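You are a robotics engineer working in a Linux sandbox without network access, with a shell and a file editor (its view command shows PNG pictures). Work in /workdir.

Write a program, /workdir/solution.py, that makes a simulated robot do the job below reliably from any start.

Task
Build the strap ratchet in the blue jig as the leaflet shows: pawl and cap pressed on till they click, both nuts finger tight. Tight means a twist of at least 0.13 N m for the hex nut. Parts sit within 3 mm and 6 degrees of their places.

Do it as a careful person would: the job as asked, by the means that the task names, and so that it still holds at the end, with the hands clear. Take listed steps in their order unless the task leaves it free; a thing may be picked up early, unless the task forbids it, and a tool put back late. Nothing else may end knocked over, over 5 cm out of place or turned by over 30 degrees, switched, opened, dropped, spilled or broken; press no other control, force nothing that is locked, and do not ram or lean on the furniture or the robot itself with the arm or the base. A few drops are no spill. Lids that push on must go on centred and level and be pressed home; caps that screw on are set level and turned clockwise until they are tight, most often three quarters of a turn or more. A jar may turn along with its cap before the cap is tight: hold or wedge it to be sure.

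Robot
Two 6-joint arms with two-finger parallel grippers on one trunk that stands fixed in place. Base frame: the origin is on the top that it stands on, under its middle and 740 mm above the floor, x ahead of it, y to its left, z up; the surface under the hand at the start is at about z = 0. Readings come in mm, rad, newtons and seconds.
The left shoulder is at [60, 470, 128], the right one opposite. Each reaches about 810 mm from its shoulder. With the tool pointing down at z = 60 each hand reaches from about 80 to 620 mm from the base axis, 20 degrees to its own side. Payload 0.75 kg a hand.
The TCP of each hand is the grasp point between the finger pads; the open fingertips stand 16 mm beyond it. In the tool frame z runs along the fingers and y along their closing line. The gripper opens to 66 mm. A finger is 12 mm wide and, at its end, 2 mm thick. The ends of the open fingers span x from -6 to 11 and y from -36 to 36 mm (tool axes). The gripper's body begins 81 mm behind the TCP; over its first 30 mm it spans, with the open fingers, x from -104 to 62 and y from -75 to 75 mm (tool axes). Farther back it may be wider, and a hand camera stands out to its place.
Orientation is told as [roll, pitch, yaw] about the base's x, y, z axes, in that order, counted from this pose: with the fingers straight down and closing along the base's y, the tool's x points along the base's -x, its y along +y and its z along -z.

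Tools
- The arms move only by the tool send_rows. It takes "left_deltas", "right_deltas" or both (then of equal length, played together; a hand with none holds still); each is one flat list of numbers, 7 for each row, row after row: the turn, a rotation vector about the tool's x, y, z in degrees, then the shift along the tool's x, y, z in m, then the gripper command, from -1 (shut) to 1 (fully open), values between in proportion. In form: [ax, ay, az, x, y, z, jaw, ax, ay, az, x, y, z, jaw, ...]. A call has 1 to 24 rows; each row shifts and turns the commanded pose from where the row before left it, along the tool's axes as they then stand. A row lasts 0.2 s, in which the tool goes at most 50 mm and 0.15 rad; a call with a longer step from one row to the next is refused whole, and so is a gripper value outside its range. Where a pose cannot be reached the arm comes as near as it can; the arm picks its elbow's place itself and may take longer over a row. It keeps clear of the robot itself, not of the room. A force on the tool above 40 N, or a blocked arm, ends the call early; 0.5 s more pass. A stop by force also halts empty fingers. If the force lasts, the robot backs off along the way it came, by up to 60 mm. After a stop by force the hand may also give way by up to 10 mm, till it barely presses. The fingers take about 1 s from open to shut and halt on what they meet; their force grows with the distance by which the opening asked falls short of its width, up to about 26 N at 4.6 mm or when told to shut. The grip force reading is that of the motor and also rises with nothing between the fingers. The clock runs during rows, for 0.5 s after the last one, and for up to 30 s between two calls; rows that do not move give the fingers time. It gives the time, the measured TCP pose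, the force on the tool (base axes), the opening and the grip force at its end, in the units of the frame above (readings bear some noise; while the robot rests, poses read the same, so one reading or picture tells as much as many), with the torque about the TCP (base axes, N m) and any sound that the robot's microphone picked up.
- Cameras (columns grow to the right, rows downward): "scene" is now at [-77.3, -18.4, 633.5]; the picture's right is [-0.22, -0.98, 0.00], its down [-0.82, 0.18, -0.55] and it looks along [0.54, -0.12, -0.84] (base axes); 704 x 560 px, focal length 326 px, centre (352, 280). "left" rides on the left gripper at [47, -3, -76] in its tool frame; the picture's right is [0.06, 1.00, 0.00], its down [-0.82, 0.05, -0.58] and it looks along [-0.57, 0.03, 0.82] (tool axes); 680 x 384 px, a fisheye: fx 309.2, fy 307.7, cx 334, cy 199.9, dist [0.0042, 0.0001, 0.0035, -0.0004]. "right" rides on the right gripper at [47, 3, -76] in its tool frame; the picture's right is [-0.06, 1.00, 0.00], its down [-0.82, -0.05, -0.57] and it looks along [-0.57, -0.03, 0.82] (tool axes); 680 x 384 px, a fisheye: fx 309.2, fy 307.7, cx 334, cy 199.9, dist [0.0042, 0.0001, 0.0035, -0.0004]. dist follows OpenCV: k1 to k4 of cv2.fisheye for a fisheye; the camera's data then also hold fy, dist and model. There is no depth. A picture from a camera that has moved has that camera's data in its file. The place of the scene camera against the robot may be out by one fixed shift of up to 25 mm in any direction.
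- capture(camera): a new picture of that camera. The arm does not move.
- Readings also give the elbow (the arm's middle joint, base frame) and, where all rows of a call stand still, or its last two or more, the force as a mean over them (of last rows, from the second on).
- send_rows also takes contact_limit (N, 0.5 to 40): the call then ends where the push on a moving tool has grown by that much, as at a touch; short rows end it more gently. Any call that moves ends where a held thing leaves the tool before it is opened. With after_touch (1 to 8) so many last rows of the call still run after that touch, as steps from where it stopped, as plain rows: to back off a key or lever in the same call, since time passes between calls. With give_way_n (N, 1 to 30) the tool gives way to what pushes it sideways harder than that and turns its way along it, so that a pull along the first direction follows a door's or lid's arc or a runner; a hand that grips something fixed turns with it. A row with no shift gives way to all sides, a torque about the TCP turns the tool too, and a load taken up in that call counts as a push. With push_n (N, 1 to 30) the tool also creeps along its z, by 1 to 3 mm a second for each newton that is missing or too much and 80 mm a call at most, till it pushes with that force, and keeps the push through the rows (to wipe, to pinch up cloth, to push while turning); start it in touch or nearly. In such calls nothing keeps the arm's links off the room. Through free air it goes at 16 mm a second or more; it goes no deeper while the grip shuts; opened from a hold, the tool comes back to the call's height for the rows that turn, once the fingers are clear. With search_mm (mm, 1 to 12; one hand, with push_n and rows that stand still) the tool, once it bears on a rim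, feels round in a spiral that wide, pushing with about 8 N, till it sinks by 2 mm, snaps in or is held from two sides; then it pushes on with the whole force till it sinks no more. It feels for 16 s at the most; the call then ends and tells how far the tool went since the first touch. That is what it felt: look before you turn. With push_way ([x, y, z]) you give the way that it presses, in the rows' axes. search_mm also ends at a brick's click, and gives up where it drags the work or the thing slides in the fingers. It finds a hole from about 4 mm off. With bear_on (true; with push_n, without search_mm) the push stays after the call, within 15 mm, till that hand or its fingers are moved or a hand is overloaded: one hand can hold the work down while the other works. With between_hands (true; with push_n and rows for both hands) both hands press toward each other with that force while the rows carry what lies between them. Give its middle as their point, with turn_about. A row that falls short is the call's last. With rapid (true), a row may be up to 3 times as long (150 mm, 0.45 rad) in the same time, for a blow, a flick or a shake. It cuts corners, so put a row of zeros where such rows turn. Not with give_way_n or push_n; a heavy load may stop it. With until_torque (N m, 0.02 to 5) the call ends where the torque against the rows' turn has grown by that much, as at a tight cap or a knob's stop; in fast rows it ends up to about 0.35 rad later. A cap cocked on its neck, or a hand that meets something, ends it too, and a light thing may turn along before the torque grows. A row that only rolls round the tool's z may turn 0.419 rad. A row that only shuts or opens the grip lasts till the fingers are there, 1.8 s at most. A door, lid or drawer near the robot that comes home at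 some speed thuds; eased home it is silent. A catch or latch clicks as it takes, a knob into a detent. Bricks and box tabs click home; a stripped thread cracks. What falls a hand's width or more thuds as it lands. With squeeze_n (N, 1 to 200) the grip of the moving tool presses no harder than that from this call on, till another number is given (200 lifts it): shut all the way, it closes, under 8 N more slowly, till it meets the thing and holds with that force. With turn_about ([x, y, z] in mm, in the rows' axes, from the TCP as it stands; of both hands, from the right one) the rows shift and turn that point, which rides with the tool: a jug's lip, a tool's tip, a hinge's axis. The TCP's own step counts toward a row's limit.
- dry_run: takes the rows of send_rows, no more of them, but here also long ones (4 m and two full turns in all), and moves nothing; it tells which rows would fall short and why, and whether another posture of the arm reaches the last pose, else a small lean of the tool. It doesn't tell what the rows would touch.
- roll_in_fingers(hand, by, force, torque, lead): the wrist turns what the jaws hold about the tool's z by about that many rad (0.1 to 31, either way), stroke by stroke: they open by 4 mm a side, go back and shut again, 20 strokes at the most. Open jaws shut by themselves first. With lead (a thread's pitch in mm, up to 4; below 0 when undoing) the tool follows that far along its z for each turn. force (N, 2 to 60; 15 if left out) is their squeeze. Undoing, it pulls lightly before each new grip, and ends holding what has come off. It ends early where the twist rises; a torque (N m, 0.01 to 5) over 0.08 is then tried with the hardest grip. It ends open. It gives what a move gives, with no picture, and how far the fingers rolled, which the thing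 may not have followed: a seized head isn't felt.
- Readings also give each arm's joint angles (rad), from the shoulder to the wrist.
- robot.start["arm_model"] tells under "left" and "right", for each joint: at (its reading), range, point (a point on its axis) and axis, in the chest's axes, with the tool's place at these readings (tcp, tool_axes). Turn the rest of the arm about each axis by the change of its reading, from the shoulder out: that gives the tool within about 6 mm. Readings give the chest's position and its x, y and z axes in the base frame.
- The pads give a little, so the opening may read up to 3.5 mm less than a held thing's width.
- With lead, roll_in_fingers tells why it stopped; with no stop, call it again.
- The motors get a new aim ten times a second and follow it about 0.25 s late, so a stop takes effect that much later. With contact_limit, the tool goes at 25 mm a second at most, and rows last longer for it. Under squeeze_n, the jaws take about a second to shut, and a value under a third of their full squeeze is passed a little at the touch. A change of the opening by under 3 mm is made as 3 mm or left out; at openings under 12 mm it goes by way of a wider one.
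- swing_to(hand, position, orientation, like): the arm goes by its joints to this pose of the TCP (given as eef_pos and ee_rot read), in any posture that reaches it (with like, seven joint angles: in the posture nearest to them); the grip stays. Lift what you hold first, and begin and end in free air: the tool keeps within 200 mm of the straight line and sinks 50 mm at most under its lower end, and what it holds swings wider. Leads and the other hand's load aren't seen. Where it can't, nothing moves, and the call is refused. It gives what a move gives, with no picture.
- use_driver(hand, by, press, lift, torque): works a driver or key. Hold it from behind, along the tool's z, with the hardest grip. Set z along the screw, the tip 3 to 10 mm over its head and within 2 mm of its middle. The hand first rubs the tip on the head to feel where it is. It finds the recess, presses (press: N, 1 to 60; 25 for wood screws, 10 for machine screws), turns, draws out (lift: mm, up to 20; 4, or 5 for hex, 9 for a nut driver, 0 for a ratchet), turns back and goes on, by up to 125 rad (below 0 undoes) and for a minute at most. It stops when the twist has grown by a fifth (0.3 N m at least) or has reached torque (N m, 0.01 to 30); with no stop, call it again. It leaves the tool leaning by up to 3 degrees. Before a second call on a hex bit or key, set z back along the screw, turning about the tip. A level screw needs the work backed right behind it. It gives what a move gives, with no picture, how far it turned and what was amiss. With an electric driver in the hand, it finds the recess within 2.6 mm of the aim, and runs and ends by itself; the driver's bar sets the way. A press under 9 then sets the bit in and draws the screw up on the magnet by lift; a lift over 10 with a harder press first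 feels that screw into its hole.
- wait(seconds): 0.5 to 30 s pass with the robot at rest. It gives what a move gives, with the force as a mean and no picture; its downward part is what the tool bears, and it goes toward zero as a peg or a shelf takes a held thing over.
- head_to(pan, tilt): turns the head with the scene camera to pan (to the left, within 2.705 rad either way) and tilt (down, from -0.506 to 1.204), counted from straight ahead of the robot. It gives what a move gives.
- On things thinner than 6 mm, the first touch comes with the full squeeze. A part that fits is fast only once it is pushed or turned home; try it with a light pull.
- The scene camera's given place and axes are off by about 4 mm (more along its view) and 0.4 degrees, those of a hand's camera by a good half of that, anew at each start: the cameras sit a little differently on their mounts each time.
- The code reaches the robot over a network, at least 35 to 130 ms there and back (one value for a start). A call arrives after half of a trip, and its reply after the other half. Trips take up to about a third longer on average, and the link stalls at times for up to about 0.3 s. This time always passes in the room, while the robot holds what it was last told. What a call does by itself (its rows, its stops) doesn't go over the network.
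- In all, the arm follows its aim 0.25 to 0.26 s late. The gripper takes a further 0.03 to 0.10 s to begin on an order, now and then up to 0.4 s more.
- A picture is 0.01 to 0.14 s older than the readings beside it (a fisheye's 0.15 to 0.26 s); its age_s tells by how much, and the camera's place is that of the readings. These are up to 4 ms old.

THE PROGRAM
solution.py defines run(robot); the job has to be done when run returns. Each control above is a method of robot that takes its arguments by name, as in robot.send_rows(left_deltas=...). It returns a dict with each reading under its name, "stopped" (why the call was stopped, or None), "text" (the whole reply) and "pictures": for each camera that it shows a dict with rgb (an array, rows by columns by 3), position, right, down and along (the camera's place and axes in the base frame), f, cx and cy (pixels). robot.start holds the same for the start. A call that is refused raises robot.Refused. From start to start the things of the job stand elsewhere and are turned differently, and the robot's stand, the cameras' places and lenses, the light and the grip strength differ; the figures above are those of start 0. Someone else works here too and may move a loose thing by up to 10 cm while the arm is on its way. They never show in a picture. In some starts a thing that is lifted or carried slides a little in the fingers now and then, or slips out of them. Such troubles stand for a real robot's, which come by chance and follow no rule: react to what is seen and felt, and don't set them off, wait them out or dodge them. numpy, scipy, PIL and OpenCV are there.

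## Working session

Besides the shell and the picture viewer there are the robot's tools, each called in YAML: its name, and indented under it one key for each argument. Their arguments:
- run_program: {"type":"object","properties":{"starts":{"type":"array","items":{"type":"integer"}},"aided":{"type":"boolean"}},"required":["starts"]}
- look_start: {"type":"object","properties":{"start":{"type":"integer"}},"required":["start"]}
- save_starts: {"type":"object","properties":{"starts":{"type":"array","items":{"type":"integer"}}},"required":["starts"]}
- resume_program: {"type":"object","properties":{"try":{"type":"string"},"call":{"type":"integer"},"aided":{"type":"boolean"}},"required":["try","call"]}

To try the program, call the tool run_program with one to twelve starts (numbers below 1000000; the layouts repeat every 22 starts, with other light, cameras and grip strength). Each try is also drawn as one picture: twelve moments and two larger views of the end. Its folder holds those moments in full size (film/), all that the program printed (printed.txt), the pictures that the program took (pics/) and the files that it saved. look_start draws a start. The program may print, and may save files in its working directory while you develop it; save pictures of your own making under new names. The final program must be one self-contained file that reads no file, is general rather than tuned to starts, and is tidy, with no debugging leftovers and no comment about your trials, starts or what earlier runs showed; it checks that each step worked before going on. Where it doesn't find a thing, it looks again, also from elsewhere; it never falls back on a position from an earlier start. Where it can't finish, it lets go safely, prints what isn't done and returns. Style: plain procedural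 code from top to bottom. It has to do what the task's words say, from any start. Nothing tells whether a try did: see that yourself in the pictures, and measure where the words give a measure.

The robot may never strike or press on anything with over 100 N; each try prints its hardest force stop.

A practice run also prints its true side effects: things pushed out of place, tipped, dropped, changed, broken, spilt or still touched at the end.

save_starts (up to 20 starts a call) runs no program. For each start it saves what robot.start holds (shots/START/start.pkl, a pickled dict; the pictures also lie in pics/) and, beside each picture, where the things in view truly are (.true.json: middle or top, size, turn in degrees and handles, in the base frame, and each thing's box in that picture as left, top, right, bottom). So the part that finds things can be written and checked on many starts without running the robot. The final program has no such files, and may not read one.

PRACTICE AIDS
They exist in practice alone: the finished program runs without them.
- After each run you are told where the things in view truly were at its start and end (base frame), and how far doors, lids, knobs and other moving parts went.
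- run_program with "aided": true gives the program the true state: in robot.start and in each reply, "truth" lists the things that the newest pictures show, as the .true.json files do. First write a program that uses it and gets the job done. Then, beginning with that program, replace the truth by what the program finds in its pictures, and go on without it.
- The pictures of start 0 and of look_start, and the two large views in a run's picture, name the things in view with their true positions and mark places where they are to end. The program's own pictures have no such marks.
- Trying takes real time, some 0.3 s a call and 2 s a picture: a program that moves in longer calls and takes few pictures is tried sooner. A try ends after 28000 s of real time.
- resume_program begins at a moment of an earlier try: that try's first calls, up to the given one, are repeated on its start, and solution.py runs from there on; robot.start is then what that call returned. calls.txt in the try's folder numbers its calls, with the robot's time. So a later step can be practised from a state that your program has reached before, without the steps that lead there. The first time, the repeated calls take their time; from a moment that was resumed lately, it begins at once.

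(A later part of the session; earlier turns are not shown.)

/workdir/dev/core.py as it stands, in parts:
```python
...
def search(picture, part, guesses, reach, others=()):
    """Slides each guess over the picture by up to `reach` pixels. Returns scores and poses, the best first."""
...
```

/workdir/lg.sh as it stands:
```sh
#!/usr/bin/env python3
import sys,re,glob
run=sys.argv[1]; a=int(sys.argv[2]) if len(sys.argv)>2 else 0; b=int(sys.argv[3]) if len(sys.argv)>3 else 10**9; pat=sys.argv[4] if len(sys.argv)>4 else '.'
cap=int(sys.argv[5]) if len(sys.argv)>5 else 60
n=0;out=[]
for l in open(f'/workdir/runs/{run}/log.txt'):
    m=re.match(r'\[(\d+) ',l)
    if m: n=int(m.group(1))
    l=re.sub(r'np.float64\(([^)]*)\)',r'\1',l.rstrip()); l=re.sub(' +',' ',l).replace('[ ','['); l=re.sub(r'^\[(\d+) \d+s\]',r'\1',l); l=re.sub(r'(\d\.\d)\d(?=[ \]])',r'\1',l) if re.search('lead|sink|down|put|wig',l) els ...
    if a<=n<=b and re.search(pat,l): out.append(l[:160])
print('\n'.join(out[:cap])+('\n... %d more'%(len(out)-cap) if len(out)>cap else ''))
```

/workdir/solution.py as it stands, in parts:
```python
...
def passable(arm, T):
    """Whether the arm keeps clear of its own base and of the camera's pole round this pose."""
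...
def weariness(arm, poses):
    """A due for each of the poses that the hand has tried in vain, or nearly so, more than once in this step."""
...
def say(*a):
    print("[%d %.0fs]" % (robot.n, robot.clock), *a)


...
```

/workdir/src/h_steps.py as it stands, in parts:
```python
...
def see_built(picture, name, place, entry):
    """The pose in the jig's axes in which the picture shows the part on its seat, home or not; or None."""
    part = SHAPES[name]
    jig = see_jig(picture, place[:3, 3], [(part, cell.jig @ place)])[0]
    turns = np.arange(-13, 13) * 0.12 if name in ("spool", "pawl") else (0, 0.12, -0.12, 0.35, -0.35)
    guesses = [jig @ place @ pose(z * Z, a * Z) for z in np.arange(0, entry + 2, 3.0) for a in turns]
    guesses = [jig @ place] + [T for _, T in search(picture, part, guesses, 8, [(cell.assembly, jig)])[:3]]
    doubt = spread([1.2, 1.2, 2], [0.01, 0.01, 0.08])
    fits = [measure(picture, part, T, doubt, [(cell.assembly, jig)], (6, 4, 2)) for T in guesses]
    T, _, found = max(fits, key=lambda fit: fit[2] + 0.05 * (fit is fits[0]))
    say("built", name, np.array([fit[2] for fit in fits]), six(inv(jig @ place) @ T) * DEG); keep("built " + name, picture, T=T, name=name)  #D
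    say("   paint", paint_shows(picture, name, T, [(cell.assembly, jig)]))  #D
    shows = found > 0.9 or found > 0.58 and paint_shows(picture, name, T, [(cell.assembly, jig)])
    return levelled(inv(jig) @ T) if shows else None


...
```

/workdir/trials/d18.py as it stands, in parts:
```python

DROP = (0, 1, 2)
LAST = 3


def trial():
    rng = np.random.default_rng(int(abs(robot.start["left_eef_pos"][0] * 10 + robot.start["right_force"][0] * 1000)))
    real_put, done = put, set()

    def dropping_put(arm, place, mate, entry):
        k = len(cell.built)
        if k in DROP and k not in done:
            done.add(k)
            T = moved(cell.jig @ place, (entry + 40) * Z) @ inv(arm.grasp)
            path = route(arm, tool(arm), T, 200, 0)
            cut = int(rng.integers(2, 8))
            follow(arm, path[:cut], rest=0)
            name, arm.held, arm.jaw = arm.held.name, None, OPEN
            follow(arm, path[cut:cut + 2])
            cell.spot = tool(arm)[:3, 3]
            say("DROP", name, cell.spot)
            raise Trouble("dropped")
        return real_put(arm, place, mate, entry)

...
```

```bash
cd /workdir && ./lg.sh 045_start40 190 240 'built|paint|TROUBLE|=====|sweep|hint|put|!!|SOUND|closed|held f' 36 | cut -c1-170; echo;  ./lg.sh 045_start44 222 270 'built|paint|TROUBLE|=====|sweep|hint|put|!!|SOUND|closed|held f' 36 | cut -c1-170; echo; grep -n "built wheel" -A2 runs/045_start47/log.txt runs/044_start2/log.txt | cut -c1-170
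```

```text
190 built lower handle arm [0.95 0.95 0.95 0.95] [-0.84 -0.29 -0.07 0.1 0.11 0.91]
190 paint 0.8358662613981763
190 checkpoint built2
190 ===== wheel stops 0 right from [328. -354. 23.] tilt 0 lean -0 turn -13 to [348. -104. 29.] [0.91 0.69 1.3 0. 1.15 -0.43]
196 closed 46.4 short -0.5
198 held found 0.87 [-0.4 -0.09 0.44 0.18 0.35 -0.11] w 46.4 rounds 0
 !! 199 send_rows stopped in row 10 (right hand): the held thing left the tool; the commanded pose is now the measured one []
 SOUND 199 heard thud
199 TROUBLE the wheel slipped out of the fingers
206 built wheel [0.23 0.32 0.35 0.33] [0.1 -2.62 44.06 -1.02 -0.05 -7.87]
206 paint 0.6701030927835051
208 built wheel [0.31 0.26 0.26 0.24] [0.19 -0.39 -0.8 0.01 -0. 2.89]
208 paint 0.43608247422680413
210 sweep 1 unseen 31 missing [] wheel 0.95
210 ===== wheel stops 0 right from [326. -455. 23.] tilt 0 lean -0 turn -13 to [348. -104. 29.] [0.91 0.69 1.3 0. 1.15 -0.43]
217 closed 46.0 short -1.2
219 held found 0.92 [-0.12 -0.17 0.08 0.15 0.18 -0.31] w 46.0 rounds 0
221 held found 0.84 [-0.15 0.03 0.35 0. -0.27 -0. ] w 46.0 rounds 0
223 held found 0.82 [0.01 -0. -0.04 -0.03 0.02 0.03] w 46.0 rounds 0
236 held found 0.82 [0.08 -0.02 -0.39 0.05 -1.24 -0.61] w 46.0 rounds 0
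236 put 0 [0.1 -0.2 1.1 0.8 -0.0 0.1] pull [0.2 1.6 -2. ]

224 built lower handle arm [0.96 0.96 0.96 0.96] [-0.61 -0.01 -0.25 0.15 0.12 0.74]
224 paint 0.8723404255319149
224 checkpoint built2
224 ===== wheel stops 0 right from [272. -336. 23.] tilt 0 lean -0 turn -13 to [248. -101. 30.] [1.1 0.54 1.55 0. 1.05 -0.25]
230 closed 46.3 short -0.8
 !! 231 send_rows stopped in row 6 (right hand): the held thing left the tool; the commanded pose is now the measured one []
231 TROUBLE the wheel slipped out of the fingers
238 sweep 1 unseen 28 missing [] wheel 0.95
238 ===== wheel stops 0 right from [272. -337. 24.] tilt 0 lean -0 turn -13 to [248. -101. 30.] [1.1 0.54 1.55 0. 1.05 -0.25]
243 closed 46.2 short 1.1
245 held found 0.88 [-0.18 0.13 0.57 -0.06 -0.01 -0.39] w 46.1 rounds 0
247 held found 0.86 [-0.12 0.03 0.21 0.11 -0.09 0.16] w 46.1 rounds 0
249 held found 0.85 [0.03 -0.01 -0.1 -0.06 -0.07 -0.04] w 46.1 rounds 0
263 held found 0.92 [-0.01 0.03 -0.23 0.04 -2.1 -0.58] w 46.1 rounds 0
263 put 0 [0.1 -0.0 0.9 0.5 -0.0 0.7] pull [1. 0.1 -2.6]
268 built wheel [0.88 0.88 0.88 0.88] [-0.1 0.15 1.3 -0.06 0.17 0.91]
268 paint 0.5958762886597938
268 checkpoint built3
268 ===== lower frame plate stops 0 left from [236. 184. 60.] tilt 0 lean 30 turn 180 to [248. -101. 34.] [-1.18 0.72 1.18 -0.28 0.77 0.55]

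runs/045_start47/log.txt:120:[241 417s] built wheel [0.89 0.89 0.9  0.91] [-0.29  0.29  1.04  0.23 -0.04  0.36]
runs/045_start47/log.txt-121-[241 417s]    paint 0.0
runs/045_start47/log.txt-122-[243 421s]   jig found 0.91 [-0.14 -0.06  0.36  0.    0.   -0.  ]
runs/045_start47/log.txt:123:[243 421s] built wheel [0.96 0.96 0.96 0.97] [-0.1   0.24  1.02 -0.01 -0.05  0.24]
runs/045_start47/log.txt-124-[243 421s]    paint 0.0
runs/045_start47/log.txt-125-[243 421s] checkpoint built3
--
runs/045_start47/log.txt:320:[438 711s] built wheel [0.91 0.91 0.88 0.82] [-0.3  -0.16 -0.52  0.03  0.04  0.67]
runs/045_start47/log.txt-321-[438 711s]    paint 0.5319587628865979
runs/045_start47/log.txt-322-[438 711s] checkpoint built8
--
runs/044_start2/log.txt:106:[197 352s] built wheel [0.78 0.78 0.76 0.58] [-0.31  0.4   0.68  0.18 -0.11  0.23]
runs/044_start2/log.txt-107-[197 352s]    paint 0.0
runs/044_start2/log.txt-108-[199 356s]   jig found 0.85 [0.85 0.36 0.76 0.   0.   0.22]
runs/044_start2/log.txt:109:[199 356s] built wheel [0.67 0.67 0.69 0.67] [ 0.24  0.36  0.41 -0.08  0.24 -1.29]
runs/044_start2/log.txt-110-[199 356s]    paint 0.634020618556701
runs/044_start2/log.txt-111-[199 356s] checkpoint built3
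--
runs/044_start2/log.txt:289:[380 636s] built wheel [0.85 0.84 0.79 0.85] [-0.42 -0.04  0.24 -0.01  0.5   1.06]
runs/044_start2/log.txt-290-[380 636s]    paint 0.7680412371134021
runs/044_start2/log.txt-291-[380 636s] checkpoint built8
```

```bash
cd /workdir && cat > dev/stat5.py <<'EOF'
import glob,re,sys
for d in sorted(glob.glob('/workdir/runs/04[1-9]_*')+glob.glob('/workdir/runs/05*')):
    try: L=open(d+'/log.txt').read().split('\n')
    except: continue
    for i,l in enumerate(L):
        if re.search(r'\] built ',l):
            v=re.findall(r'\[([^\]]*)\]',l); f=max(map(float,v[1].split())); n=l.split('built ')[1].split(' [')[0]
            p=L[i+1].split('paint')[-1].strip() if 'paint' in L[i+1] else '?'
            if f<0.7 or p in('0.0','False','0'):
                nxt=next((m for m in L[i+2:] if re.search('checkpoint built|=====|\] built |MISPL|push|nut |sweep',m)),'')
                prev=next((m for m in L[i::-1] if re.search('TROUBLE|put \d|push',m)),'')
                print(d.split('/')[-1],v[0].split()[0],n,f,p[:4],'z',v[2].split()[2],'|',prev.split('] ')[1][:22] if prev else '','|',nxt.split('] ',1)[1][:20] if nxt else '')
EOF
python3 dev/stat5.py
```

```text
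041_start22 598 wheel 0.27 0.79 z 69.86 | TROUBLE the wheel slip | built wheel [0.2  0.
041_start22 600 wheel 0.23 0.60 z 0.35 | TROUBLE the wheel slip | sweep 2 unseen 7 mis
041_start22 1112 wheel 0.18 0.40 z -0.7 | TROUBLE the wheel slip | built wheel [0.25 0.
041_start22 1114 wheel 0.25 0.61 z 0.28 | TROUBLE the wheel slip | sweep 1 unseen 33 mi
041_start30 337 grip 0.91 0.0 z -0.35 | put 0 [ 0.21  0.66  0. | built grip [0.88 0.8
043_start13 112 spool 0.39 0.0 z 1.88 | TROUBLE dropped | built spool [0.33 0.
043_start13 114 spool 0.33 0.0 z 1.32 | TROUBLE dropped | sweep 3 unseen 4 mis
043_start13 216 lower handle arm 0.26 0.0 z 69.62 | TROUBLE dropped | built lower handle a
043_start13 219 lower handle arm 0.21 0.0 z 66.05 | TROUBLE dropped | sweep 1 unseen 35 mi
043_start13 263 lower handle arm 0.43 0.52 z 43.45 | put 2 [ 8.41 11.27  1. | built lower handle a
043_start13 266 lower handle arm 0.33 0.0 z 6.64 | put 2 [ 8.41 11.27  1. | sweep 3 unseen 2 mis
043_start14 102 spool 0.24 0.0 z 1.46 | TROUBLE dropped | built spool [0.33 0.
043_start14 104 spool 0.33 0.0 z 1.47 | TROUBLE dropped | sweep 3 unseen 11 mi
043_start14 221 lower handle arm 0.18 0.88 z 87.61 | TROUBLE dropped | built lower handle a
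043_start14 223 lower handle arm 0.17 0.0 z 87.13 | TROUBLE dropped | sweep 3 unseen 16 mi
043_start16 113 spool 0.2 0.0 z 2. | TROUBLE dropped | built spool [0.28 0.
043_start16 115 spool 0.32 0.0 z 0.97 | TROUBLE dropped | sweep 3 unseen 6 mis
043_start16 230 lower handle arm 0.22 0.0 z 59.13 | TROUBLE dropped | built lower handle a
043_start16 232 lower handle arm 0.31 0.0 z 81.42 | TROUBLE dropped | sweep 2 unseen 15 mi
043_start16 284 wheel 0.26 0.46 z -0.73 | TROUBLE dropped | built wheel [0.32 0.
043_start16 286 wheel 0.32 0.61 z 0.05 | TROUBLE dropped | sweep 1 unseen 26 mi
043_start18 116 spool 0.28 0.0 z 0.88 | TROUBLE dropped | built spool [0.35 0.
043_start18 118 spool 0.35 0.0 z 1.24 | TROUBLE dropped | sweep 3 unseen 0 mis
043_start19 115 spool 0.19 0.0 z -1.17 | TROUBLE dropped | built spool [0.25 0.
043_start19 117 spool 0.29 0.0 z 0.29 | TROUBLE dropped | sweep 1 unseen 27 mi
043_start19 167 lower handle arm 0.17 0.82 z 85.65 | TROUBLE dropped | built lower handle a
043_start19 169 lower handle arm 0.2 0.0 z 50.19 | TROUBLE dropped | sweep 2 unseen 13 mi
043_start2 117 spool 0.2 0.0 z 1.25 | TROUBLE dropped | built spool [0.28 0.
043_start2 119 spool 0.28 0.0 z -0.03 | TROUBLE dropped | sweep 3 unseen 11 mi
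043_start20 147 spool 0.26 0.0 z 1.27 | TROUBLE dropped | built spool [0.29 0.
043_start20 149 spool 0.37 0.0 z 7.34 | TROUBLE dropped | sweep 3 unseen 8 mis
043_start20 271 lower handle arm 0.19 0.0 z 74.54 | TROUBLE dropped | built lower handle a
043_start20 273 lower handle arm 0.28 0.0 z 82.22 | TROUBLE dropped | sweep 1 unseen 29 mi
043_start20 329 wheel 0.3 0.42 z -1.7 | TROUBLE dropped | built wheel [0.37 0.
043_start20 331 wheel 0.37 0.44 z -0.25 | TROUBLE dropped | sweep 1 unseen 25 mi
043_start21 120 spool 0.33 0.92 z 0.08 | TROUBLE dropped | built spool [0.33 0.
043_start21 122 spool 0.33 0.0 z 1.03 | TROUBLE dropped | sweep 3 unseen 0 mis
044_start2 197 wheel 0.78 0.0 z 0.68 | put 0 [-0.22 -0.24  1. | built wheel [0.67 0.
044_start2 199 wheel 0.69 0.63 z 0.41 | put 0 [-0.22 -0.24  1. | checkpoint built3
044_start2 321 upper frame plate 0.99 0.0 z 0.74 | put 0 [-0.2  -0.19  0. | built upper frame pl
044_start2 323 upper frame plate 0.65 0.86 z 8.19 | put 0 [-0.2  -0.19  0. | MISPLACED upper fram
044_start26 567 nut 0.51 0.69 z -0.52 | TROUBLE the fingers mi | built nut [0.4  0.33
044_start26 569 nut 0.42 0.69 z -0.41 | TROUBLE the fingers mi |    nut 0.43 [ 0.37 -
044_start33 648 wheel 0.69 0.74 z -0.11 | put 0 [ 1.37  0.37 -0. | checkpoint built8
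044_start35 450 pawl 0.17 0.0 z 1.1 | TROUBLE the pawl slipp | built pawl [0.1  0.2
044_start35 452 pawl 0.27 0.0 z 7.81 | TROUBLE the pawl slipp | sweep 3 unseen 0 mis
044_start38 342 sleeve 0.59 0.72 z 0.1 | put 0 [ -1.69  -0.16 - | checkpoint built6
044_start38 590 nut 0.57 0.69 z -0.65 | TROUBLE the fingers mi | built nut [0.45 0.45
044_start38 592 nut 0.45 0.82 z 0.12 | TROUBLE the fingers mi |    nut 0.54 [ 0.11 -
044_start38 610 nut 0.48 0.69 z -0.39 | TROUBLE the fingers mi | built nut [0.48 0.34
044_start38 612 nut 0.48 0.82 z -0.15 | TROUBLE the fingers mi |    nut 0.42 [ 0.02 -
044_start38 630 nut 0.52 0.69 z -0.48 | TROUBLE the fingers mi | built nut [0.56 0.41
044_start38 632 nut 0.56 0.82 z 0.04 | TROUBLE the fingers mi |    nut 0.60 [-0.04 -
045_start39 624 nut 0.69 0.94 z 13.33 | TROUBLE the nut is not |    nut 0.69 [ 1.59 -
045_start40 206 wheel 0.35 0.67 z 44.06 | TROUBLE the wheel slip | built wheel [0.31 0.
045_start40 208 wheel 0.31 0.43 z -0.8 | TROUBLE the wheel slip | sweep 1 unseen 31 mi
045_start40 283 lower frame plate 0.93 0.0 z -0.05 | put 0 [-0.37 -0.29  0. | checkpoint built4
045_start47 241 wheel 0.91 0.0 z 1.04 | put 0 [ 0.02 -0.19  0. | built wheel [0.96 0.
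045_start47 243 wheel 0.97 0.0 z 1.02 | put 0 [ 0.02 -0.19  0. | checkpoint built3/workdir/dev/stat5.py:10: SyntaxWarning: invalid escape sequence '\]'
  nxt=next((m for m in L[i+2:] if re.search('checkpoint built|=====|\] built |MISPL|push|nut |sweep',m)),'')
/workdir/dev/stat5.py:11: SyntaxWarning: invalid escape sequence '\d'
  prev=next((m for m in L[i::-1] if re.search('TROUBLE|put \d|push',m)),'')
```

```bash
cd /workdir && python3 - <<'EOF'
import sys
sys.path.insert(0,'/workdir/dev'); from ed import *
sub('h_steps.py','found > 0.9 or found > 0.58 and','found > 0.75 or found > 0.56 and')
s=open('/workdir/trials/d18.py').read()
s=s.replace('''DROP = (0, 1, 2)
LAST = 3
''','''LAST = 13
''').replace('''    real_put, done = put, set()
''','''    real_put, done = put, set()
    DROP = [k for k in (1, 3, 4, 5, 6, 8, 9, 10, 11) if rng.random() < (0.3 if k < 4 else 0.5)]
    say("DROPS", DROP)
''').replace('rng.integers(2, 8)','rng.integers(1, 7)')
open('/workdir/trials/d19.py','w').write(s)
EOF
./mk.sh /workdir/trials/d19.py && python3 dev/names.py solution.py
```

```text
unused ['_os', 'restore']
```

run_program:
  starts: [50,37,38,41,13,14,16,8,9,12,20,3]
  aided: true

```text
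start 50: the program ran to its end; ended at 1171 s after 504 calls; force stops 0; side effects: none; picture: runs/046_start50/film.png
truly, at the start (base frame, mm): slotted spool middle [456.0, 52.0, 49.0], turned -102.0 degrees; lower handle arm middle [425.0, 354.0, 67.0], turned -64.0 degrees; toothed wheel middle [338.0, -257.0, 23.0], turned -88.0 degrees; lower frame plate middle [360.0, 317.0, 59.0], turned -64.0 degrees; spacer sleeve middle [267.0, 11.0, 27.0], turned -15.0 degrees; handle grip middle [446.0, -81.0, 35.0], turned -153.0 degrees; upper frame plate middle [292.0, 285.0, 28.0], turned -64.0 degrees; toothed wheel middle [341.0, -357.0, 23.0], turned -88.0 degrees; upper handle arm middle [222.0, 257.0, 23.0], turned -64.0 degrees; locking pawl middle [71.0, -59.0, 7.0], turned 79.0 degrees; spool cap middle [587.0, -297.0, 7.0], turned 40.0 degrees; hex nut middle [485.0, -139.0, 6.0], turned -56.0 degrees; hex nut middle [518.0, -378.0, 6.0], turned -154.0 degrees; ratchet parts board middle [340.0, -317.0, 14.0], turned -88.0 degrees; plate rest middle [327.0, 305.0, 11.0], turned -64.0 degrees; leaflet middle [633.0, -22.0, 133.0], turned -91.0 degrees
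truly, at the end (base frame, mm): slotted spool middle [350.0, -1.0, 65.0], turned -91.0 degrees; lower handle arm middle [350.0, -55.0, 72.0], turned -90.0 degrees; toothed wheel middle [351.0, -1.0, 32.0], turned -89.0 degrees; lower frame plate middle [351.0, 46.0, 72.0], turned -90.0 degrees; spacer sleeve middle [267.0, 11.0, 27.0], turned -15.0 degrees; handle grip middle [520.0, -135.0, 14.0], turned -178.0 degrees; upper frame plate middle [292.0, 285.0, 28.0], turned -64.0 degrees; toothed wheel middle [341.0, -357.0, 23.0], turned -88.0 degrees; upper handle arm middle [222.0, 257.0, 23.0], turned -64.0 degrees; locking pawl middle [71.0, -59.0, 7.0], turned 79.0 degrees; spool cap middle [587.0, -297.0, 7.0], turned 40.0 degrees; hex nut middle [479.0, -142.0, 6.0], turned -48.0 degrees; hex nut middle [518.0, -378.0, 6.0], turned -154.0 degrees; ratchet parts board middle [340.0, -317.0, 14.0], turned -88.0 degrees; plate rest middle [327.0, 305.0, 11.0], turned -64.0 degrees
ot done: grip, sleeve, upper frame plate, wheel, upper handle arm, cap, pawl, nut, nut.
[504 1171s] end wall 1135 cpu 209 rss 274

start 37: the program ran to its end; ended at 885 s after 427 calls; force stops 0; side effects: none; picture: runs/046_start37/film.png
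truly, at the start (base frame, mm): slotted spool middle [60.0, -293.0, 49.0], turned -33.0 degrees; lower handle arm middle [366.0, 273.0, 67.0], turned -89.0 degrees; toothed wheel middle [292.0, -335.0, 23.0], turned -80.0 degrees; lower frame plate middle [291.0, 266.0, 59.0], turned -89.0 degrees; spacer sleeve middle [396.0, -32.0, 27.0], turned -131.0 degrees; handle grip middle [93.0, -137.0, 35.0], turned -28.0 degrees; upper frame plate middle [216.0, 265.0, 28.0], turned -89.0 degrees; toothed wheel middle [310.0, -433.0, 23.0], turned -80.0 degrees; upper handle arm middle [141.0, 269.0, 23.0], turned -89.0 degrees; locking pawl middle [413.0, -254.0, 5.0], turned -13.0 degrees; spool cap middle [131.0, -18.0, 7.0], turned 161.0 degrees; hex nut middle [271.0, -238.0, 6.0], turned 129.0 degrees; hex nut middle [22.0, -174.0, 6.0], turned -160.0 degrees; leaflet middle [569.0, 45.0, 133.0], turned -89.0 degrees; plate rest middle [256.0, 269.0, 11.0], turned -89.0 degrees; ratchet parts board middle [303.0, -394.0, 14.0], turned -80.0 degrees
truly, at the end (base frame, mm): slotted spool middle [300.0, -50.0, 65.0], turned -89.0 degrees; lower handle arm middle [301.0, -104.0, 72.0], turned -90.0 degrees; toothed wheel middle [300.0, -50.0, 32.0], turned -90.0 degrees; lower frame plate middle [296.0, 248.0, 56.0], turned -88.0 degrees; spacer sleeve middle [396.0, -32.0, 27.0], turned -131.0 degrees; handle grip middle [93.0, -137.0, 35.0], turned -28.0 degrees; upper frame plate middle [216.0, 265.0, 28.0], turned -89.0 degrees; toothed wheel middle [310.0, -433.0, 23.0], turned -80.0 degrees; upper handle arm middle [141.0, 269.0, 23.0], turned -89.0 degrees; locking pawl middle [413.0, -254.0, 5.0], turned -13.0 degrees; spool cap middle [131.0, -18.0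, 7.0], turned 161.0 degrees; hex nut middle [271.0, -238.0, 6.0], turned 129.0 degrees; hex nut middle [22.0, -174.0, 6.0], turned -160.0 degrees; ratchet parts board middle [303.0, -394.0, 14.0], turned -80.0 degrees; plate rest middle [256.0, 269.0, 11.0], turned -89.0 degrees
rame plate, grip, sleeve, upper frame plate, wheel, upper handle arm, cap, pawl, nut, nut.
[427 885s] end wall 812 cpu 70 rss 211

start 38: the program ran to its end; ended at 1464 s after 835 calls; force stops 0; side effects: none; picture: runs/046_start38/film.png
truly, at the start (base frame, mm): slotted spool middle [84.0, -282.0, 49.0], turned 69.0 degrees; lower handle arm middle [293.0, 292.0, 67.0], turned -68.0 degrees; toothed wheel middle [300.0, -290.0, 23.0], turned -90.0 degrees; lower frame plate middle [225.0, 259.0, 59.0], turned -68.0 degrees; spacer sleeve middle [212.0, -386.0, 36.0], turned 51.0 degrees; handle grip middle [145.0, -123.0, 35.0], turned -150.0 degrees; upper frame plate middle [155.0, 231.0, 28.0], turned -68.0 degrees; toothed wheel middle [300.0, -390.0, 23.0], turned -90.0 degrees; upper handle arm middle [83.0, 209.0, 23.0], turned -68.0 degrees; locking pawl middle [473.0, -397.0, 7.0], turned -109.0 degrees; spool cap middle [433.0, -159.0, 7.0], turned -106.0 degrees; hex nut middle [192.0, -23.0, 6.0], turned 27.0 degrees; hex nut middle [345.0, -216.0, 6.0], turned 180.0 degrees; ratchet parts board middle [300.0, -350.0, 14.0], turned -90.0 degrees; plate rest middle [191.0, 249.0, 11.0], turned -68.0 degrees; leaflet middle [599.0, -141.0, 133.0], turned -89.0 degrees
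truly, at the end (base frame, mm): slotted spool middle [300.0, -50.0, 65.0], turned 91.0 degrees; lower handle arm middle [300.0, -105.0, 72.0], turned -90.0 degrees; lower frame plate middle [300.0, -4.0, 72.0], turned -91.0 degrees; spacer sleeve middle [302.0, 50.0, 65.0], turned -130.0 degrees; handle grip middle [299.0, -166.0, 65.0], turned -89.0 degrees; upper frame plate middle [300.0, -4.0, 99.0], turned -92.0 degrees; toothed wheel middle [299.0, -50.0, 98.0], turned -92.0 degrees; upper handle arm middle [80.0, 208.0, 23.0], turned -69.0 degrees; locking pawl middle [302.0, -6.0, 103.0], turned -91.0 degrees; spool cap middle [300.0, -50.0, 112.0], turned -98.0 degrees; hex nut middle [300.0, -165.0, 111.0], turned -105.0 degrees; hex nut middle [301.0, 49.0, 102.0], turned 16.0 degrees; ratchet parts board middle [300.0, -350.0, 14.0], turned -90.0 degrees; plate rest middle [191.0, 249.0, 11.0], turned -68.0 degrees
iction 0.02 [0.   0.29 0.41] w 18.3
[828 1450s] checkpoint built13
The ratchet is built.
[835 1464s] end wall 1770 cpu 93 rss 262

start 41: the program ran to its end; ended at 2732 s after 1548 calls; force stops 1, the hardest at 44 N; side effects: none; picture: runs/046_start41/film.png
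truly, at the start (base frame, mm): slotted spool middle [258.0, -252.0, 58.0], turned 35.0 degrees; lower handle arm middle [460.0, 362.0, 67.0], turned -109.0 degrees; toothed wheel middle [360.0, -104.0, 23.0], turned -91.0 degrees; lower frame plate middle [387.0, 381.0, 59.0], turned -109.0 degrees; spacer sleeve middle [251.0, 29.0, 27.0], turned -60.0 degrees; handle grip middle [296.0, -192.0, 44.0], turned 130.0 degrees; upper frame plate middle [316.0, 405.0, 28.0], turned -109.0 degrees; toothed wheel middle [358.0, -204.0, 23.0], turned -91.0 degrees; upper handle arm middle [247.0, 434.0, 23.0], turned -109.0 degrees; locking pawl middle [498.0, 81.0, 7.0], turned -16.0 degrees; spool cap middle [196.0, 44.0, 7.0], turned 49.0 degrees; hex nut middle [421.0, -310.0, 6.0], turned 171.0 degrees; hex nut middle [66.0, -75.0, 6.0], turned -174.0 degrees; ratchet parts board middle [359.0, -164.0, 14.0], turned -91.0 degrees; plate rest middle [355.0, 395.0, 11.0], turned -109.0 degrees; leaflet middle [657.0, 95.0, 133.0], turned -87.0 degrees
truly, at the end (base frame, mm): slotted spool middle [350.0, 100.0, 65.0], turned 84.0 degrees; lower handle arm middle [350.0, 45.0, 72.0], turned -89.0 degrees; toothed wheel middle [350.0, 100.0, 32.0], turned -90.0 degrees; lower frame plate middle [351.0, 146.0, 72.0], turned -90.0 degrees; spacer sleeve middle [351.0, 199.0, 65.0], turned -2.0 degrees; handle grip middle [351.0, -14.0, 65.0], turned 173.0 degrees; upper frame plate middle [350.0, 146.0, 99.0], turned -90.0 degrees; toothed wheel middle [350.0, 100.0, 98.0], turned -95.0 degrees; upper handle arm middle [350.0, 45.0, 102.0], turned -90.0 degrees; locking pawl middle [498.0, 81.0, 7.0], turned -16.0 degrees; spool cap middle [226.0, 102.0, 7.0],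 turned 99.0 degrees; hex nut middle [421.0, -310.0, 6.0], turned 171.0 degrees; hex nut middle [66.0, -75.0, 6.0], turned -174.0 degrees; plate rest middle [355.0, 395.0, 11.0], turned -109.0 degrees
-0.9]
[1540 2715s]    sink [ 3.78  0.66  2.72 -0.04 -0.49 -0.24] pull [-1.8  1.6 -4.8]
[1548 2732s] end wall 5464 cpu 143 rss 210

start 13: the program ran to its end; ended at 1246 s after 728 calls; force stops 0; side effects: none; picture: runs/046_start13/film.png
truly, at the start (base frame, mm): slotted spool middle [152.0, -15.0, 49.0], turned -168.0 degrees; lower handle arm middle [464.0, 324.0, 67.0], turned -85.0 degrees; toothed wheel middle [357.0, -159.0, 23.0], turned -83.0 degrees; lower frame plate middle [389.0, 313.0, 59.0], turned -85.0 degrees; handle grip middle [125.0, -200.0, 35.0], turned 48.0 degrees; upper frame plate middle [315.0, 307.0, 28.0], turned -85.0 degrees; toothed wheel middle [369.0, -259.0, 23.0], turned -83.0 degrees; upper handle arm middle [239.0, 306.0, 23.0], turned -85.0 degrees; locking pawl middle [244.0, 4.0, 7.0], turned -50.0 degrees; spool cap middle [120.0, -345.0, 7.0], turned 20.0 degrees; hex nut middle [554.0, -212.0, 6.0], turned 48.0 degrees; hex nut middle [466.0, 27.0, 6.0], turned -159.0 degrees; ratchet parts board middle [364.0, -219.0, 14.0], turned -83.0 degrees; plate rest middle [354.0, 313.0, 11.0], turned -85.0 degrees; leaflet middle [627.0, 72.0, 133.0], turned -89.0 degrees
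truly, at the end (base frame, mm): slotted spool middle [349.0, 50.0, 65.0], turned -89.0 degrees; lower handle arm middle [349.0, -6.0, 72.0], turned -90.0 degrees; lower frame plate middle [350.0, 96.0, 72.0], turned -91.0 degrees; spacer sleeve middle [350.0, 149.0, 65.0], turned -128.0 degrees; handle grip middle [349.0, -66.0, 65.0], turned 49.0 degrees; upper frame plate middle [350.0, 96.0, 99.0], turned -91.0 degrees; toothed wheel middle [349.0, 49.0, 98.0], turned -89.0 degrees; upper handle arm middle [240.0, 304.0, 23.0], turned -86.0 degrees; locking pawl middle [351.0, 93.0, 103.0], turned -91.0 degrees; spool cap middle [349.0, 49.0, 112.0], turned -135.0 degrees; hex nut middle [349.0, -66.0, 110.0], turned 90.0 degrees; hex nut middle [351.0, 149.0, 102.0], turned 153.0 degrees; plate rest middle [354.0, 313.0, 11.0], turned -85.0 degrees; ratchet parts board middle [364.0, -219.0, 14.0], turned -83.0 degrees
iction 0.02 [0.   0.33 0.38] w 18.3
[722 1233s] checkpoint built13
The ratchet is built.
[728 1246s] end wall 1588 cpu 76 rss 241

start 14: the program ran to its end; ended at 1169 s after 693 calls; force stops 0; side effects: none; picture: runs/046_start14/film.png
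truly, at the start (base frame, mm): slotted spool middle [135.0, -36.0, 49.0], turned -56.0 degrees; lower handle arm middle [479.0, 387.0, 67.0], turned -85.0 degrees; toothed wheel middle [350.0, -140.0, 23.0], turned -90.0 degrees; lower frame plate middle [405.0, 374.0, 59.0], turned -85.0 degrees; spacer sleeve middle [222.0, 158.0, 27.0], turned 67.0 degrees; handle grip middle [531.0, -120.0, 35.0], turned -53.0 degrees; upper frame plate middle [330.0, 367.0, 28.0], turned -85.0 degrees; toothed wheel middle [350.0, -240.0, 23.0], turned -90.0 degrees; upper handle arm middle [255.0, 366.0, 23.0], turned -85.0 degrees; locking pawl middle [236.0, -33.0, 7.0], turned -128.0 degrees; spool cap middle [606.0, -225.0, 7.0], turned -169.0 degrees; hex nut middle [206.0, 80.0, 6.0], turned 121.0 degrees; hex nut middle [280.0, -338.0, 6.0], turned -48.0 degrees; ratchet parts board middle [350.0, -200.0, 14.0], turned -90.0 degrees; plate rest middle [370.0, 374.0, 11.0], turned -85.0 degrees; leaflet middle [666.0, 199.0, 133.0], turned -90.0 degrees
truly, at the end (base frame, mm): slotted spool middle [350.0, 100.0, 65.0], turned -90.0 degrees; lower handle arm middle [350.0, 44.0, 72.0], turned -90.0 degrees; toothed wheel middle [350.0, 99.0, 32.0], turned -90.0 degrees; lower frame plate middle [350.0, 146.0, 72.0], turned -91.0 degrees; spacer sleeve middle [352.0, 199.0, 65.0], turned 132.0 degrees; handle grip middle [350.0, -15.0, 65.0], turned -26.0 degrees; upper frame plate middle [350.0, 146.0, 99.0], turned -91.0 degrees; toothed wheel middle [349.0, 99.0, 98.0], turned -92.0 degrees; upper handle arm middle [350.0, 45.0, 102.0], turned -90.0 degrees; locking pawl middle [352.0, 143.0, 103.0], turned -89.0 degrees; spool cap middle [350.0, 100.0, 112.0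], turned -144.0 degrees; hex nut middle [351.0, 199.0, 102.0], turned 151.0 degrees; hex nut middle [350.0, -16.0, 110.0], turned -43.0 degrees; plate rest middle [370.0, 374.0, 11.0], turned -85.0 degrees
iction 0.01 [0.   0.34 0.44] w 18.4
[687 1156s] checkpoint built13
The ratchet is built.
[693 1169s] end wall 1624 cpu 74 rss 206

start 16: the program ran to its end; ended at 1324 s after 790 calls; force stops 0; side effects: none; picture: runs/046_start16/film.png
truly, at the start (base frame, mm): slotted spool middle [84.0, -282.0, 49.0], turned 69.0 degrees; lower handle arm middle [292.0, 292.0, 67.0], turned -68.0 degrees; toothed wheel middle [300.0, -290.0, 23.0], turned -90.0 degrees; lower frame plate middle [225.0, 259.0, 59.0], turned -68.0 degrees; spacer sleeve middle [212.0, -386.0, 36.0], turned 51.0 degrees; handle grip middle [145.0, -123.0, 35.0], turned -150.0 degrees; upper frame plate middle [155.0, 232.0, 28.0], turned -68.0 degrees; toothed wheel middle [300.0, -390.0, 23.0], turned -90.0 degrees; upper handle arm middle [83.0, 209.0, 23.0], turned -68.0 degrees; locking pawl middle [473.0, -397.0, 7.0], turned -109.0 degrees; spool cap middle [433.0, -158.0, 7.0], turned -106.0 degrees; hex nut middle [192.0, -23.0, 6.0], turned 27.0 degrees; hex nut middle [345.0, -215.0, 6.0], turned 180.0 degrees; ratchet parts board middle [300.0, -350.0, 14.0], turned -90.0 degrees; leaflet middle [599.0, -141.0, 133.0], turned -89.0 degrees; plate rest middle [191.0, 249.0, 11.0], turned -68.0 degrees
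truly, at the end (base frame, mm): slotted spool middle [300.0, -50.0, 65.0], turned 91.0 degrees; lower handle arm middle [300.0, -105.0, 72.0], turned -90.0 degrees; toothed wheel middle [300.0, -50.0, 32.0], turned -89.0 degrees; lower frame plate middle [300.0, -3.0, 72.0], turned -91.0 degrees; spacer sleeve middle [300.0, 51.0, 65.0], turned -124.0 degrees; handle grip middle [301.0, -165.0, 65.0], turned -136.0 degrees; upper frame plate middle [299.0, -2.0, 99.0], turned -90.0 degrees; toothed wheel middle [299.0, -49.0, 98.0], turned -89.0 degrees; upper handle arm middle [300.0, -105.0, 102.0], turned -89.0 degrees; locking pawl middle [301.0, -5.0, 103.0], turned -90.0 degrees; spool cap middle [300.0, -50.0, 112.0], turned -97.0 degrees; hex nut middle [300.0, -165.0, 110.0], turned -118.0 degrees; hex nut middle [300.0, 50.0, 102.0], turned 137.0 degrees; ratchet parts board middle [300.0, -350.0, 14.0], turned -90.0 degrees; plate rest middle [191.0, 249.0, 11.0], turned -68.0 degrees
iction 0.05 [0.   0.4  0.43] w 18.5
[783 1309s] checkpoint built13
The ratchet is built.
[790 1324s] end wall 1794 cpu 88 rss 209

start 8: the program ran to its end; ended at 1374 s after 588 calls; force stops 0; side effects: none; picture: runs/046_start8/film.png
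truly, at the start (base frame, mm): slotted spool middle [249.0, -157.0, 49.0], turned -173.0 degrees; lower handle arm middle [400.0, 207.0, 67.0], turned -94.0 degrees; toothed wheel middle [374.0, -372.0, 23.0], turned -79.0 degrees; lower frame plate middle [325.0, 207.0, 59.0], turned -94.0 degrees; spacer sleeve middle [220.0, -86.0, 27.0], turned -81.0 degrees; handle grip middle [445.0, -569.0, 14.0], turned 14.0 degrees; upper frame plate middle [250.0, 213.0, 28.0], turned -94.0 degrees; toothed wheel middle [393.0, -470.0, 23.0], turned -79.0 degrees; upper handle arm middle [176.0, 224.0, 23.0], turned -94.0 degrees; locking pawl middle [42.0, -273.0, 7.0], turned -12.0 degrees; spool cap middle [458.0, -145.0, 7.0], turned 40.0 degrees; hex nut middle [472.0, -73.0, 6.0], turned -64.0 degrees; hex nut middle [247.0, -341.0, 11.0], turned -133.0 degrees; ratchet parts board middle [385.0, -431.0, 14.0], turned -79.0 degrees; plate rest middle [290.0, 213.0, 11.0], turned -94.0 degrees; leaflet middle [632.0, -63.0, 133.0], turned -87.0 degrees
truly, at the end (base frame, mm): slotted spool middle [350.0, -100.0, 65.0], turned -91.0 degrees; lower handle arm middle [351.0, -154.0, 72.0], turned -89.0 degrees; toothed wheel middle [350.0, -99.0, 32.0], turned -89.0 degrees; lower frame plate middle [351.0, -53.0, 72.0], turned -91.0 degrees; spacer sleeve middle [183.0, -41.0, 9.0], turned -130.0 degrees; handle grip middle [352.0, -214.0, 65.0], turned -132.0 degrees; upper frame plate middle [250.0, 213.0, 28.0], turned -94.0 degrees; toothed wheel middle [393.0, -470.0, 23.0], turned -79.0 degrees; upper handle arm middle [176.0, 224.0, 23.0], turned -94.0 degrees; locking pawl middle [42.0, -273.0, 7.0], turned -12.0 degrees; spool cap middle [458.0, -145.0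, 7.0], turned 40.0 degrees; hex nut middle [472.0, -73.0, 6.0], turned -64.0 degrees; hex nut middle [247.0, -341.0, 11.0], turned -133.0 degrees; ratchet parts board middle [385.0, -431.0, 14.0], turned -79.0 degrees
eve. Not done: sleeve, upper frame plate, wheel, upper handle arm, cap, pawl, nut, nut.
[588 1374s] end wall 1316 cpu 164 rss 267

start 9: the program ran to its end; ended at 1453 s after 779 calls; force stops 0; side effects: none; picture: runs/046_start9/film.png
truly, at the start (base frame, mm): slotted spool middle [539.0, -345.0, 49.0], turned -111.0 degrees; lower handle arm middle [422.0, 292.0, 67.0], turned -70.0 degrees; toothed wheel middle [350.0, -240.0, 23.0], turned -90.0 degrees; lower frame plate middle [353.0, 262.0, 59.0], turned -70.0 degrees; spacer sleeve middle [453.0, -141.0, 27.0], turned -99.0 degrees; handle grip middle [117.0, -341.0, 35.0], turned -94.0 degrees; upper frame plate middle [282.0, 237.0, 28.0], turned -70.0 degrees; toothed wheel middle [350.0, -340.0, 23.0], turned -90.0 degrees; upper handle arm middle [210.0, 216.0, 23.0], turned -70.0 degrees; locking pawl middle [231.0, -39.0, 7.0], turned -32.0 degrees; spool cap middle [226.0, -467.0, 7.0], turned -59.0 degrees; hex nut middle [114.0, -172.0, 6.0], turned 70.0 degrees; hex nut middle [179.0, 74.0, 6.0], turned -93.0 degrees; plate rest middle [319.0, 253.0, 11.0], turned -70.0 degrees; ratchet parts board middle [350.0, -300.0, 14.0], turned -90.0 degrees; leaflet middle [627.0, -16.0, 133.0], turned -86.0 degrees
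truly, at the end (base frame, mm): slotted spool middle [350.0, 0.0, 65.0], turned -90.0 degrees; lower handle arm middle [351.0, -54.0, 72.0], turned -89.0 degrees; toothed wheel middle [350.0, 0.0, 32.0], turned -90.0 degrees; lower frame plate middle [351.0, 47.0, 72.0], turned -90.0 degrees; spacer sleeve middle [351.0, 101.0, 65.0], turned -81.0 degrees; handle grip middle [352.0, -115.0, 65.0], turned -77.0 degrees; upper frame plate middle [351.0, 47.0, 99.0], turned -91.0 degrees; toothed wheel middle [351.0, 0.0, 98.0], turned -89.0 degrees; upper handle arm middle [351.0, -55.0, 102.0], turned -90.0 degrees; locking pawl middle [353.0, 44.0, 103.0], turned -90.0 degrees; spool cap middle [350.0, 0.0, 112.0], turned -155.0 degrees; hex nut middle [116.0, -125.0, 10.0], turned 164.0 degrees; hex nut middle [179.0, 74.0, 6.0], turned -93.0 degrees; ratchet parts board middle [350.0, -300.0, 14.0], turned -90.0 degrees; plate rest middle [319.0, 253.0, 11.0], turned -70.0 degrees
ames))
<run_path>.Failure: not found: nut

Stopped: not found: nut. Not done: nut, nut.
[779 1453s] end wall 1560 cpu 130 rss 209

start 12: the program ran to its end; ended at 1410 s after 870 calls; force stops 0; side effects: none; picture: runs/046_start12/film.png
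truly, at the start (base frame, mm): slotted spool middle [212.0, -46.0, 49.0], turned 50.0 degrees; lower handle arm middle [463.0, 367.0, 67.0], turned -69.0 degrees; toothed wheel middle [336.0, -195.0, 23.0], turned -92.0 degrees; lower frame plate middle [395.0, 335.0, 59.0], turned -69.0 degrees; spacer sleeve middle [473.0, -15.0, 27.0], turned -24.0 degrees; handle grip middle [535.0, -407.0, 35.0], turned -33.0 degrees; upper frame plate middle [325.0, 309.0, 28.0], turned -69.0 degrees; toothed wheel middle [333.0, -295.0, 23.0], turned -92.0 degrees; upper handle arm middle [253.0, 287.0, 23.0], turned -69.0 degrees; locking pawl middle [502.0, -132.0, 7.0], turned -131.0 degrees; spool cap middle [114.0, -114.0, 7.0], turned -165.0 degrees; hex nut middle [319.0, -446.0, 6.0], turned 70.0 degrees; hex nut middle [464.0, -78.0, 6.0], turned -20.0 degrees; ratchet parts board middle [334.0, -255.0, 14.0], turned -92.0 degrees; plate rest middle [361.0, 326.0, 11.0], turned -69.0 degrees; leaflet middle [659.0, 93.0, 133.0], turned -89.0 degrees
truly, at the end (base frame, mm): slotted spool middle [350.0, 49.0, 65.0], turned 92.0 degrees; lower handle arm middle [350.0, -5.0, 72.0], turned -90.0 degrees; lower frame plate middle [350.0, 96.0, 72.0], turned -91.0 degrees; spacer sleeve middle [352.0, 149.0, 65.0], turned -84.0 degrees; handle grip middle [350.0, -65.0, 65.0], turned 44.0 degrees; upper frame plate middle [350.0, 96.0, 99.0], turned -92.0 degrees; toothed wheel middle [349.0, 49.0, 98.0], turned -89.0 degrees; upper handle arm middle [350.0, -5.0, 102.0], turned -90.0 degrees; locking pawl middle [352.0, 93.0, 103.0], turned -92.0 degrees; spool cap middle [350.0, 49.0, 112.0], turned 65.0 degrees; hex nut middle [350.0, -65.0, 110.0], turned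 -164.0 degrees; hex nut middle [351.0, 149.0, 102.0], turned -29.0 degrees; plate rest middle [361.0, 326.0, 11.0], turned -69.0 degrees; ratchet parts board middle [334.0, -255.0, 14.0], turned -92.0 degrees
ction -0.01 [0.   0.39 0.46] w 18.1
[864 1397s] checkpoint built13
The ratchet is built.
[870 1410s] end wall 1880 cpu 82 rss 209

start 20: the program ran to its end; ended at 861 s after 448 calls; force stops 1, the hardest at 40 N; side effects: none; picture: runs/046_start20/film.png
truly, at the start (base frame, mm): slotted spool middle [70.0, -105.0, 49.0], turned -63.0 degrees; lower handle arm middle [457.0, 336.0, 67.0], turned -82.0 degrees; toothed wheel middle [365.0, -237.0, 23.0], turned -91.0 degrees; lower frame plate middle [384.0, 320.0, 59.0], turned -82.0 degrees; spacer sleeve middle [453.0, 92.0, 27.0], turned 158.0 degrees; handle grip middle [525.0, -154.0, 35.0], turned 67.0 degrees; upper frame plate middle [309.0, 310.0, 28.0], turned -82.0 degrees; toothed wheel middle [363.0, -337.0, 23.0], turned -91.0 degrees; upper handle arm middle [234.0, 305.0, 23.0], turned -82.0 degrees; locking pawl middle [469.0, -27.0, 7.0], turned 85.0 degrees; spool cap middle [231.0, -19.0, 7.0], turned -55.0 degrees; hex nut middle [417.0, -224.0, 15.0], turned 146.0 degrees; hex nut middle [589.0, -262.0, 6.0], turned 100.0 degrees; ratchet parts board middle [363.0, -297.0, 14.0], turned -91.0 degrees; plate rest middle [349.0, 318.0, 11.0], turned -82.0 degrees; leaflet middle [660.0, 83.0, 133.0], turned -91.0 degrees
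truly, at the end (base frame, mm): slotted spool middle [351.0, 0.0, 65.0], turned -88.0 degrees; lower handle arm middle [351.0, -54.0, 72.0], turned -90.0 degrees; toothed wheel middle [351.0, 1.0, 32.0], turned -89.0 degrees; lower frame plate middle [351.0, 47.0, 72.0], turned -90.0 degrees; spacer sleeve middle [453.0, 92.0, 27.0], turned 158.0 degrees; handle grip middle [42.0, -297.0, 14.0], turned 79.0 degrees; upper frame plate middle [309.0, 310.0, 28.0], turned -82.0 degrees; toothed wheel middle [363.0, -337.0, 23.0], turned -91.0 degrees; upper handle arm middle [234.0, 305.0, 23.0], turned -82.0 degrees; locking pawl middle [469.0, -27.0, 7.0], turned 85.0 degrees; spool cap middle [229.0, -18.0, 7.0], turned -60.0 degrees; hex nut middle [417.0, -224.0, 15.0], turned 146.0 degrees; hex nut middle [589.0, -262.0, 6.0], turned 100.0 degrees; plate rest middle [349.0, 318.0, 11.0], turned -82.0 degrees; ratchet parts board middle [363.0, -297.0, 14.0], turned -91.0 degrees
solution.py:503: RuntimeWarning: invalid value encountered in arccos
  fore = slope + np.arccos(np.minimum((FOREARM ** 2 + far ** 2 - UPPER_ARM ** 2) / (2 * FOREARM * far), 1))
 can', "row 1 (row 1: the arm would meet the robot's body; short by 5.0 mm and 0.0 rad)")]
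[448 861s] end wall 851 cpu 87 rss 246

start 3: the program ran to its end; ended at 1332 s after 800 calls; force stops 0; side effects: none; picture: runs/046_start3/film.png
truly, at the start (base frame, mm): slotted spool middle [130.0, 1.0, 49.0], turned -146.0 degrees; lower handle arm middle [425.0, 333.0, 67.0], turned -104.0 degrees; toothed wheel middle [370.0, -101.0, 23.0], turned -79.0 degrees; lower frame plate middle [351.0, 345.0, 59.0], turned -104.0 degrees; spacer sleeve middle [411.0, 1.0, 27.0], turned -45.0 degrees; handle grip middle [136.0, -180.0, 35.0], turned -111.0 degrees; upper frame plate middle [278.0, 363.0, 28.0], turned -104.0 degrees; toothed wheel middle [389.0, -199.0, 23.0], turned -79.0 degrees; upper handle arm middle [206.0, 387.0, 23.0], turned -104.0 degrees; locking pawl middle [230.0, 101.0, 7.0], turned 165.0 degrees; spool cap middle [195.0, -39.0, 7.0], turned -63.0 degrees; hex nut middle [486.0, 100.0, 6.0], turned 62.0 degrees; hex nut middle [295.0, -395.0, 6.0], turned 9.0 degrees; plate rest middle [317.0, 357.0, 11.0], turned -104.0 degrees; ratchet parts board middle [381.0, -160.0, 14.0], turned -79.0 degrees; leaflet middle [663.0, 12.0, 133.0], turned -90.0 degrees
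truly, at the end (base frame, mm): slotted spool middle [350.0, 100.0, 65.0], turned -89.0 degrees; lower handle arm middle [350.0, 45.0, 72.0], turned -91.0 degrees; toothed wheel middle [349.0, 100.0, 98.0], turned -91.0 degrees; lower frame plate middle [350.0, 146.0, 72.0], turned -91.0 degrees; spacer sleeve middle [351.0, 199.0, 65.0], turned -177.0 degrees; handle grip middle [348.0, -16.0, 65.0], turned 104.0 degrees; upper frame plate middle [350.0, 147.0, 99.0], turned -91.0 degrees; upper handle arm middle [132.0, 176.0, 2.0], turned -88.0 degrees; locking pawl middle [352.0, 144.0, 103.0], turned -90.0 degrees; spool cap middle [350.0, 100.0, 112.0], turned 54.0 degrees; hex nut middle [351.0, 199.0, 102.0], turned 31.0 degrees; hex nut middle [349.0, -15.0, 111.0], turned 30.0 degrees; plate rest middle [317.0, 357.0, 11.0], turned -104.0 degrees
ction -0.01 [0.   0.39 0.44] w 18.2
[794 1318s] checkpoint built13
The ratchet is built.
[800 1332s] end wall 1712 cpu 92 rss 276
```

```bash
cd /workdir
for s in 38 13 3; do grep -A7 "DROP upper handle" runs/046_start$s/log.txt | cut -c1-170; done; for s in 50 37 38 41 13 14 16 8 9 12 20 3; do echo "== $s $(grep DROPS runs/046_start$s/log.txt)"; done
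```

```text
[511 879s] DROP upper handle arm [ 80.62 208.8  203.58]
[511 879s] TROUBLE dropped
[517 890s]   jig found 0.82 [-0.77  1.93  0.28  0.    0.    0.16]
[517 890s] built upper handle arm [0.46 0.29 0.39 0.25] [-0.23 -2.4  -3.22  0.01  0.05  1.83]
[517 890s]    paint 0.6003165809259992
[519 893s]   jig found 0.86 [-0.45  2.66 -0.65  0.    0.    0.21]
[519 893s] built upper handle arm [0.31 0.57 0.27 0.26] [-1.01 -6.11 -4.   -1.14  0.79  0.1 ]
[519 893s]    paint 0.6276216857934309
[418 681s] DROP upper handle arm [236.48 301.43 179.62]
[418 681s] TROUBLE dropped
[424 691s]   jig found 0.96 [ 0.4  -0.03  1.62  0.    0.   -0.07]
[424 691s] built upper handle arm [0.52 0.47 0.48 0.48] [-0.29 -0.57  0.35 -0.   -0.16  2.08]
[424 691s]    paint 0.7095370003957262
[426 695s]   jig found 0.89 [ 0.1  -0.05  1.8   0.    0.   -0.13]
[426 695s] built upper handle arm [0.59 0.6  0.58 0.51] [-0.5  -3.95 -2.39  0.07 -0.14  1.15]
[426 695s]    paint 0.6980609418282548
[481 774s] DROP upper handle arm [129.4  176.5  153.11]
[481 774s] TROUBLE dropped
[487 784s]   jig found 0.93 [-0.27  0.39  0.53  0.    0.    0.16]
[487 784s] built upper handle arm [0.48 0.48 0.48 0.51] [-0.33  0.62  0.12 -0.02  0.05  2.14]
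[487 784s]    paint 0.7487138899881283
[489 788s]   jig found 0.82 [-0.2   0.55  0.18  0.    0.    0.18]
[489 788s] built upper handle arm [0.59 0.59 0.61 0.61] [-0.26 -1.69  1.41  0.12  0.23  1.37]
[489 788s]    paint 0.8270676691729323
== 50 [0 0s] DROPS [1, 3, 4, 5, 6, 8, 9, 10]
== 37 [0 0s] DROPS [1, 3, 4, 5, 10]
== 38 [0 0s] DROPS [1, 4, 8, 10, 11]
== 41 [0 0s] DROPS [4, 5, 9, 10, 11]
== 13 [0 0s] DROPS [6, 8, 11]
== 14 [0 0s] DROPS [6, 11]
== 16 [0 0s] DROPS [4, 8, 9, 11]
== 8 [0 0s] DROPS [1, 5, 8, 11]
== 9 [0 0s] DROPS [3, 8, 9, 11]
== 12 [0 0s] DROPS [3, 5, 6, 8, 9, 11]
== 20 [0 0s] DROPS [4, 5, 6, 10]
== 3 [0 0s] DROPS [4, 8, 9]
```

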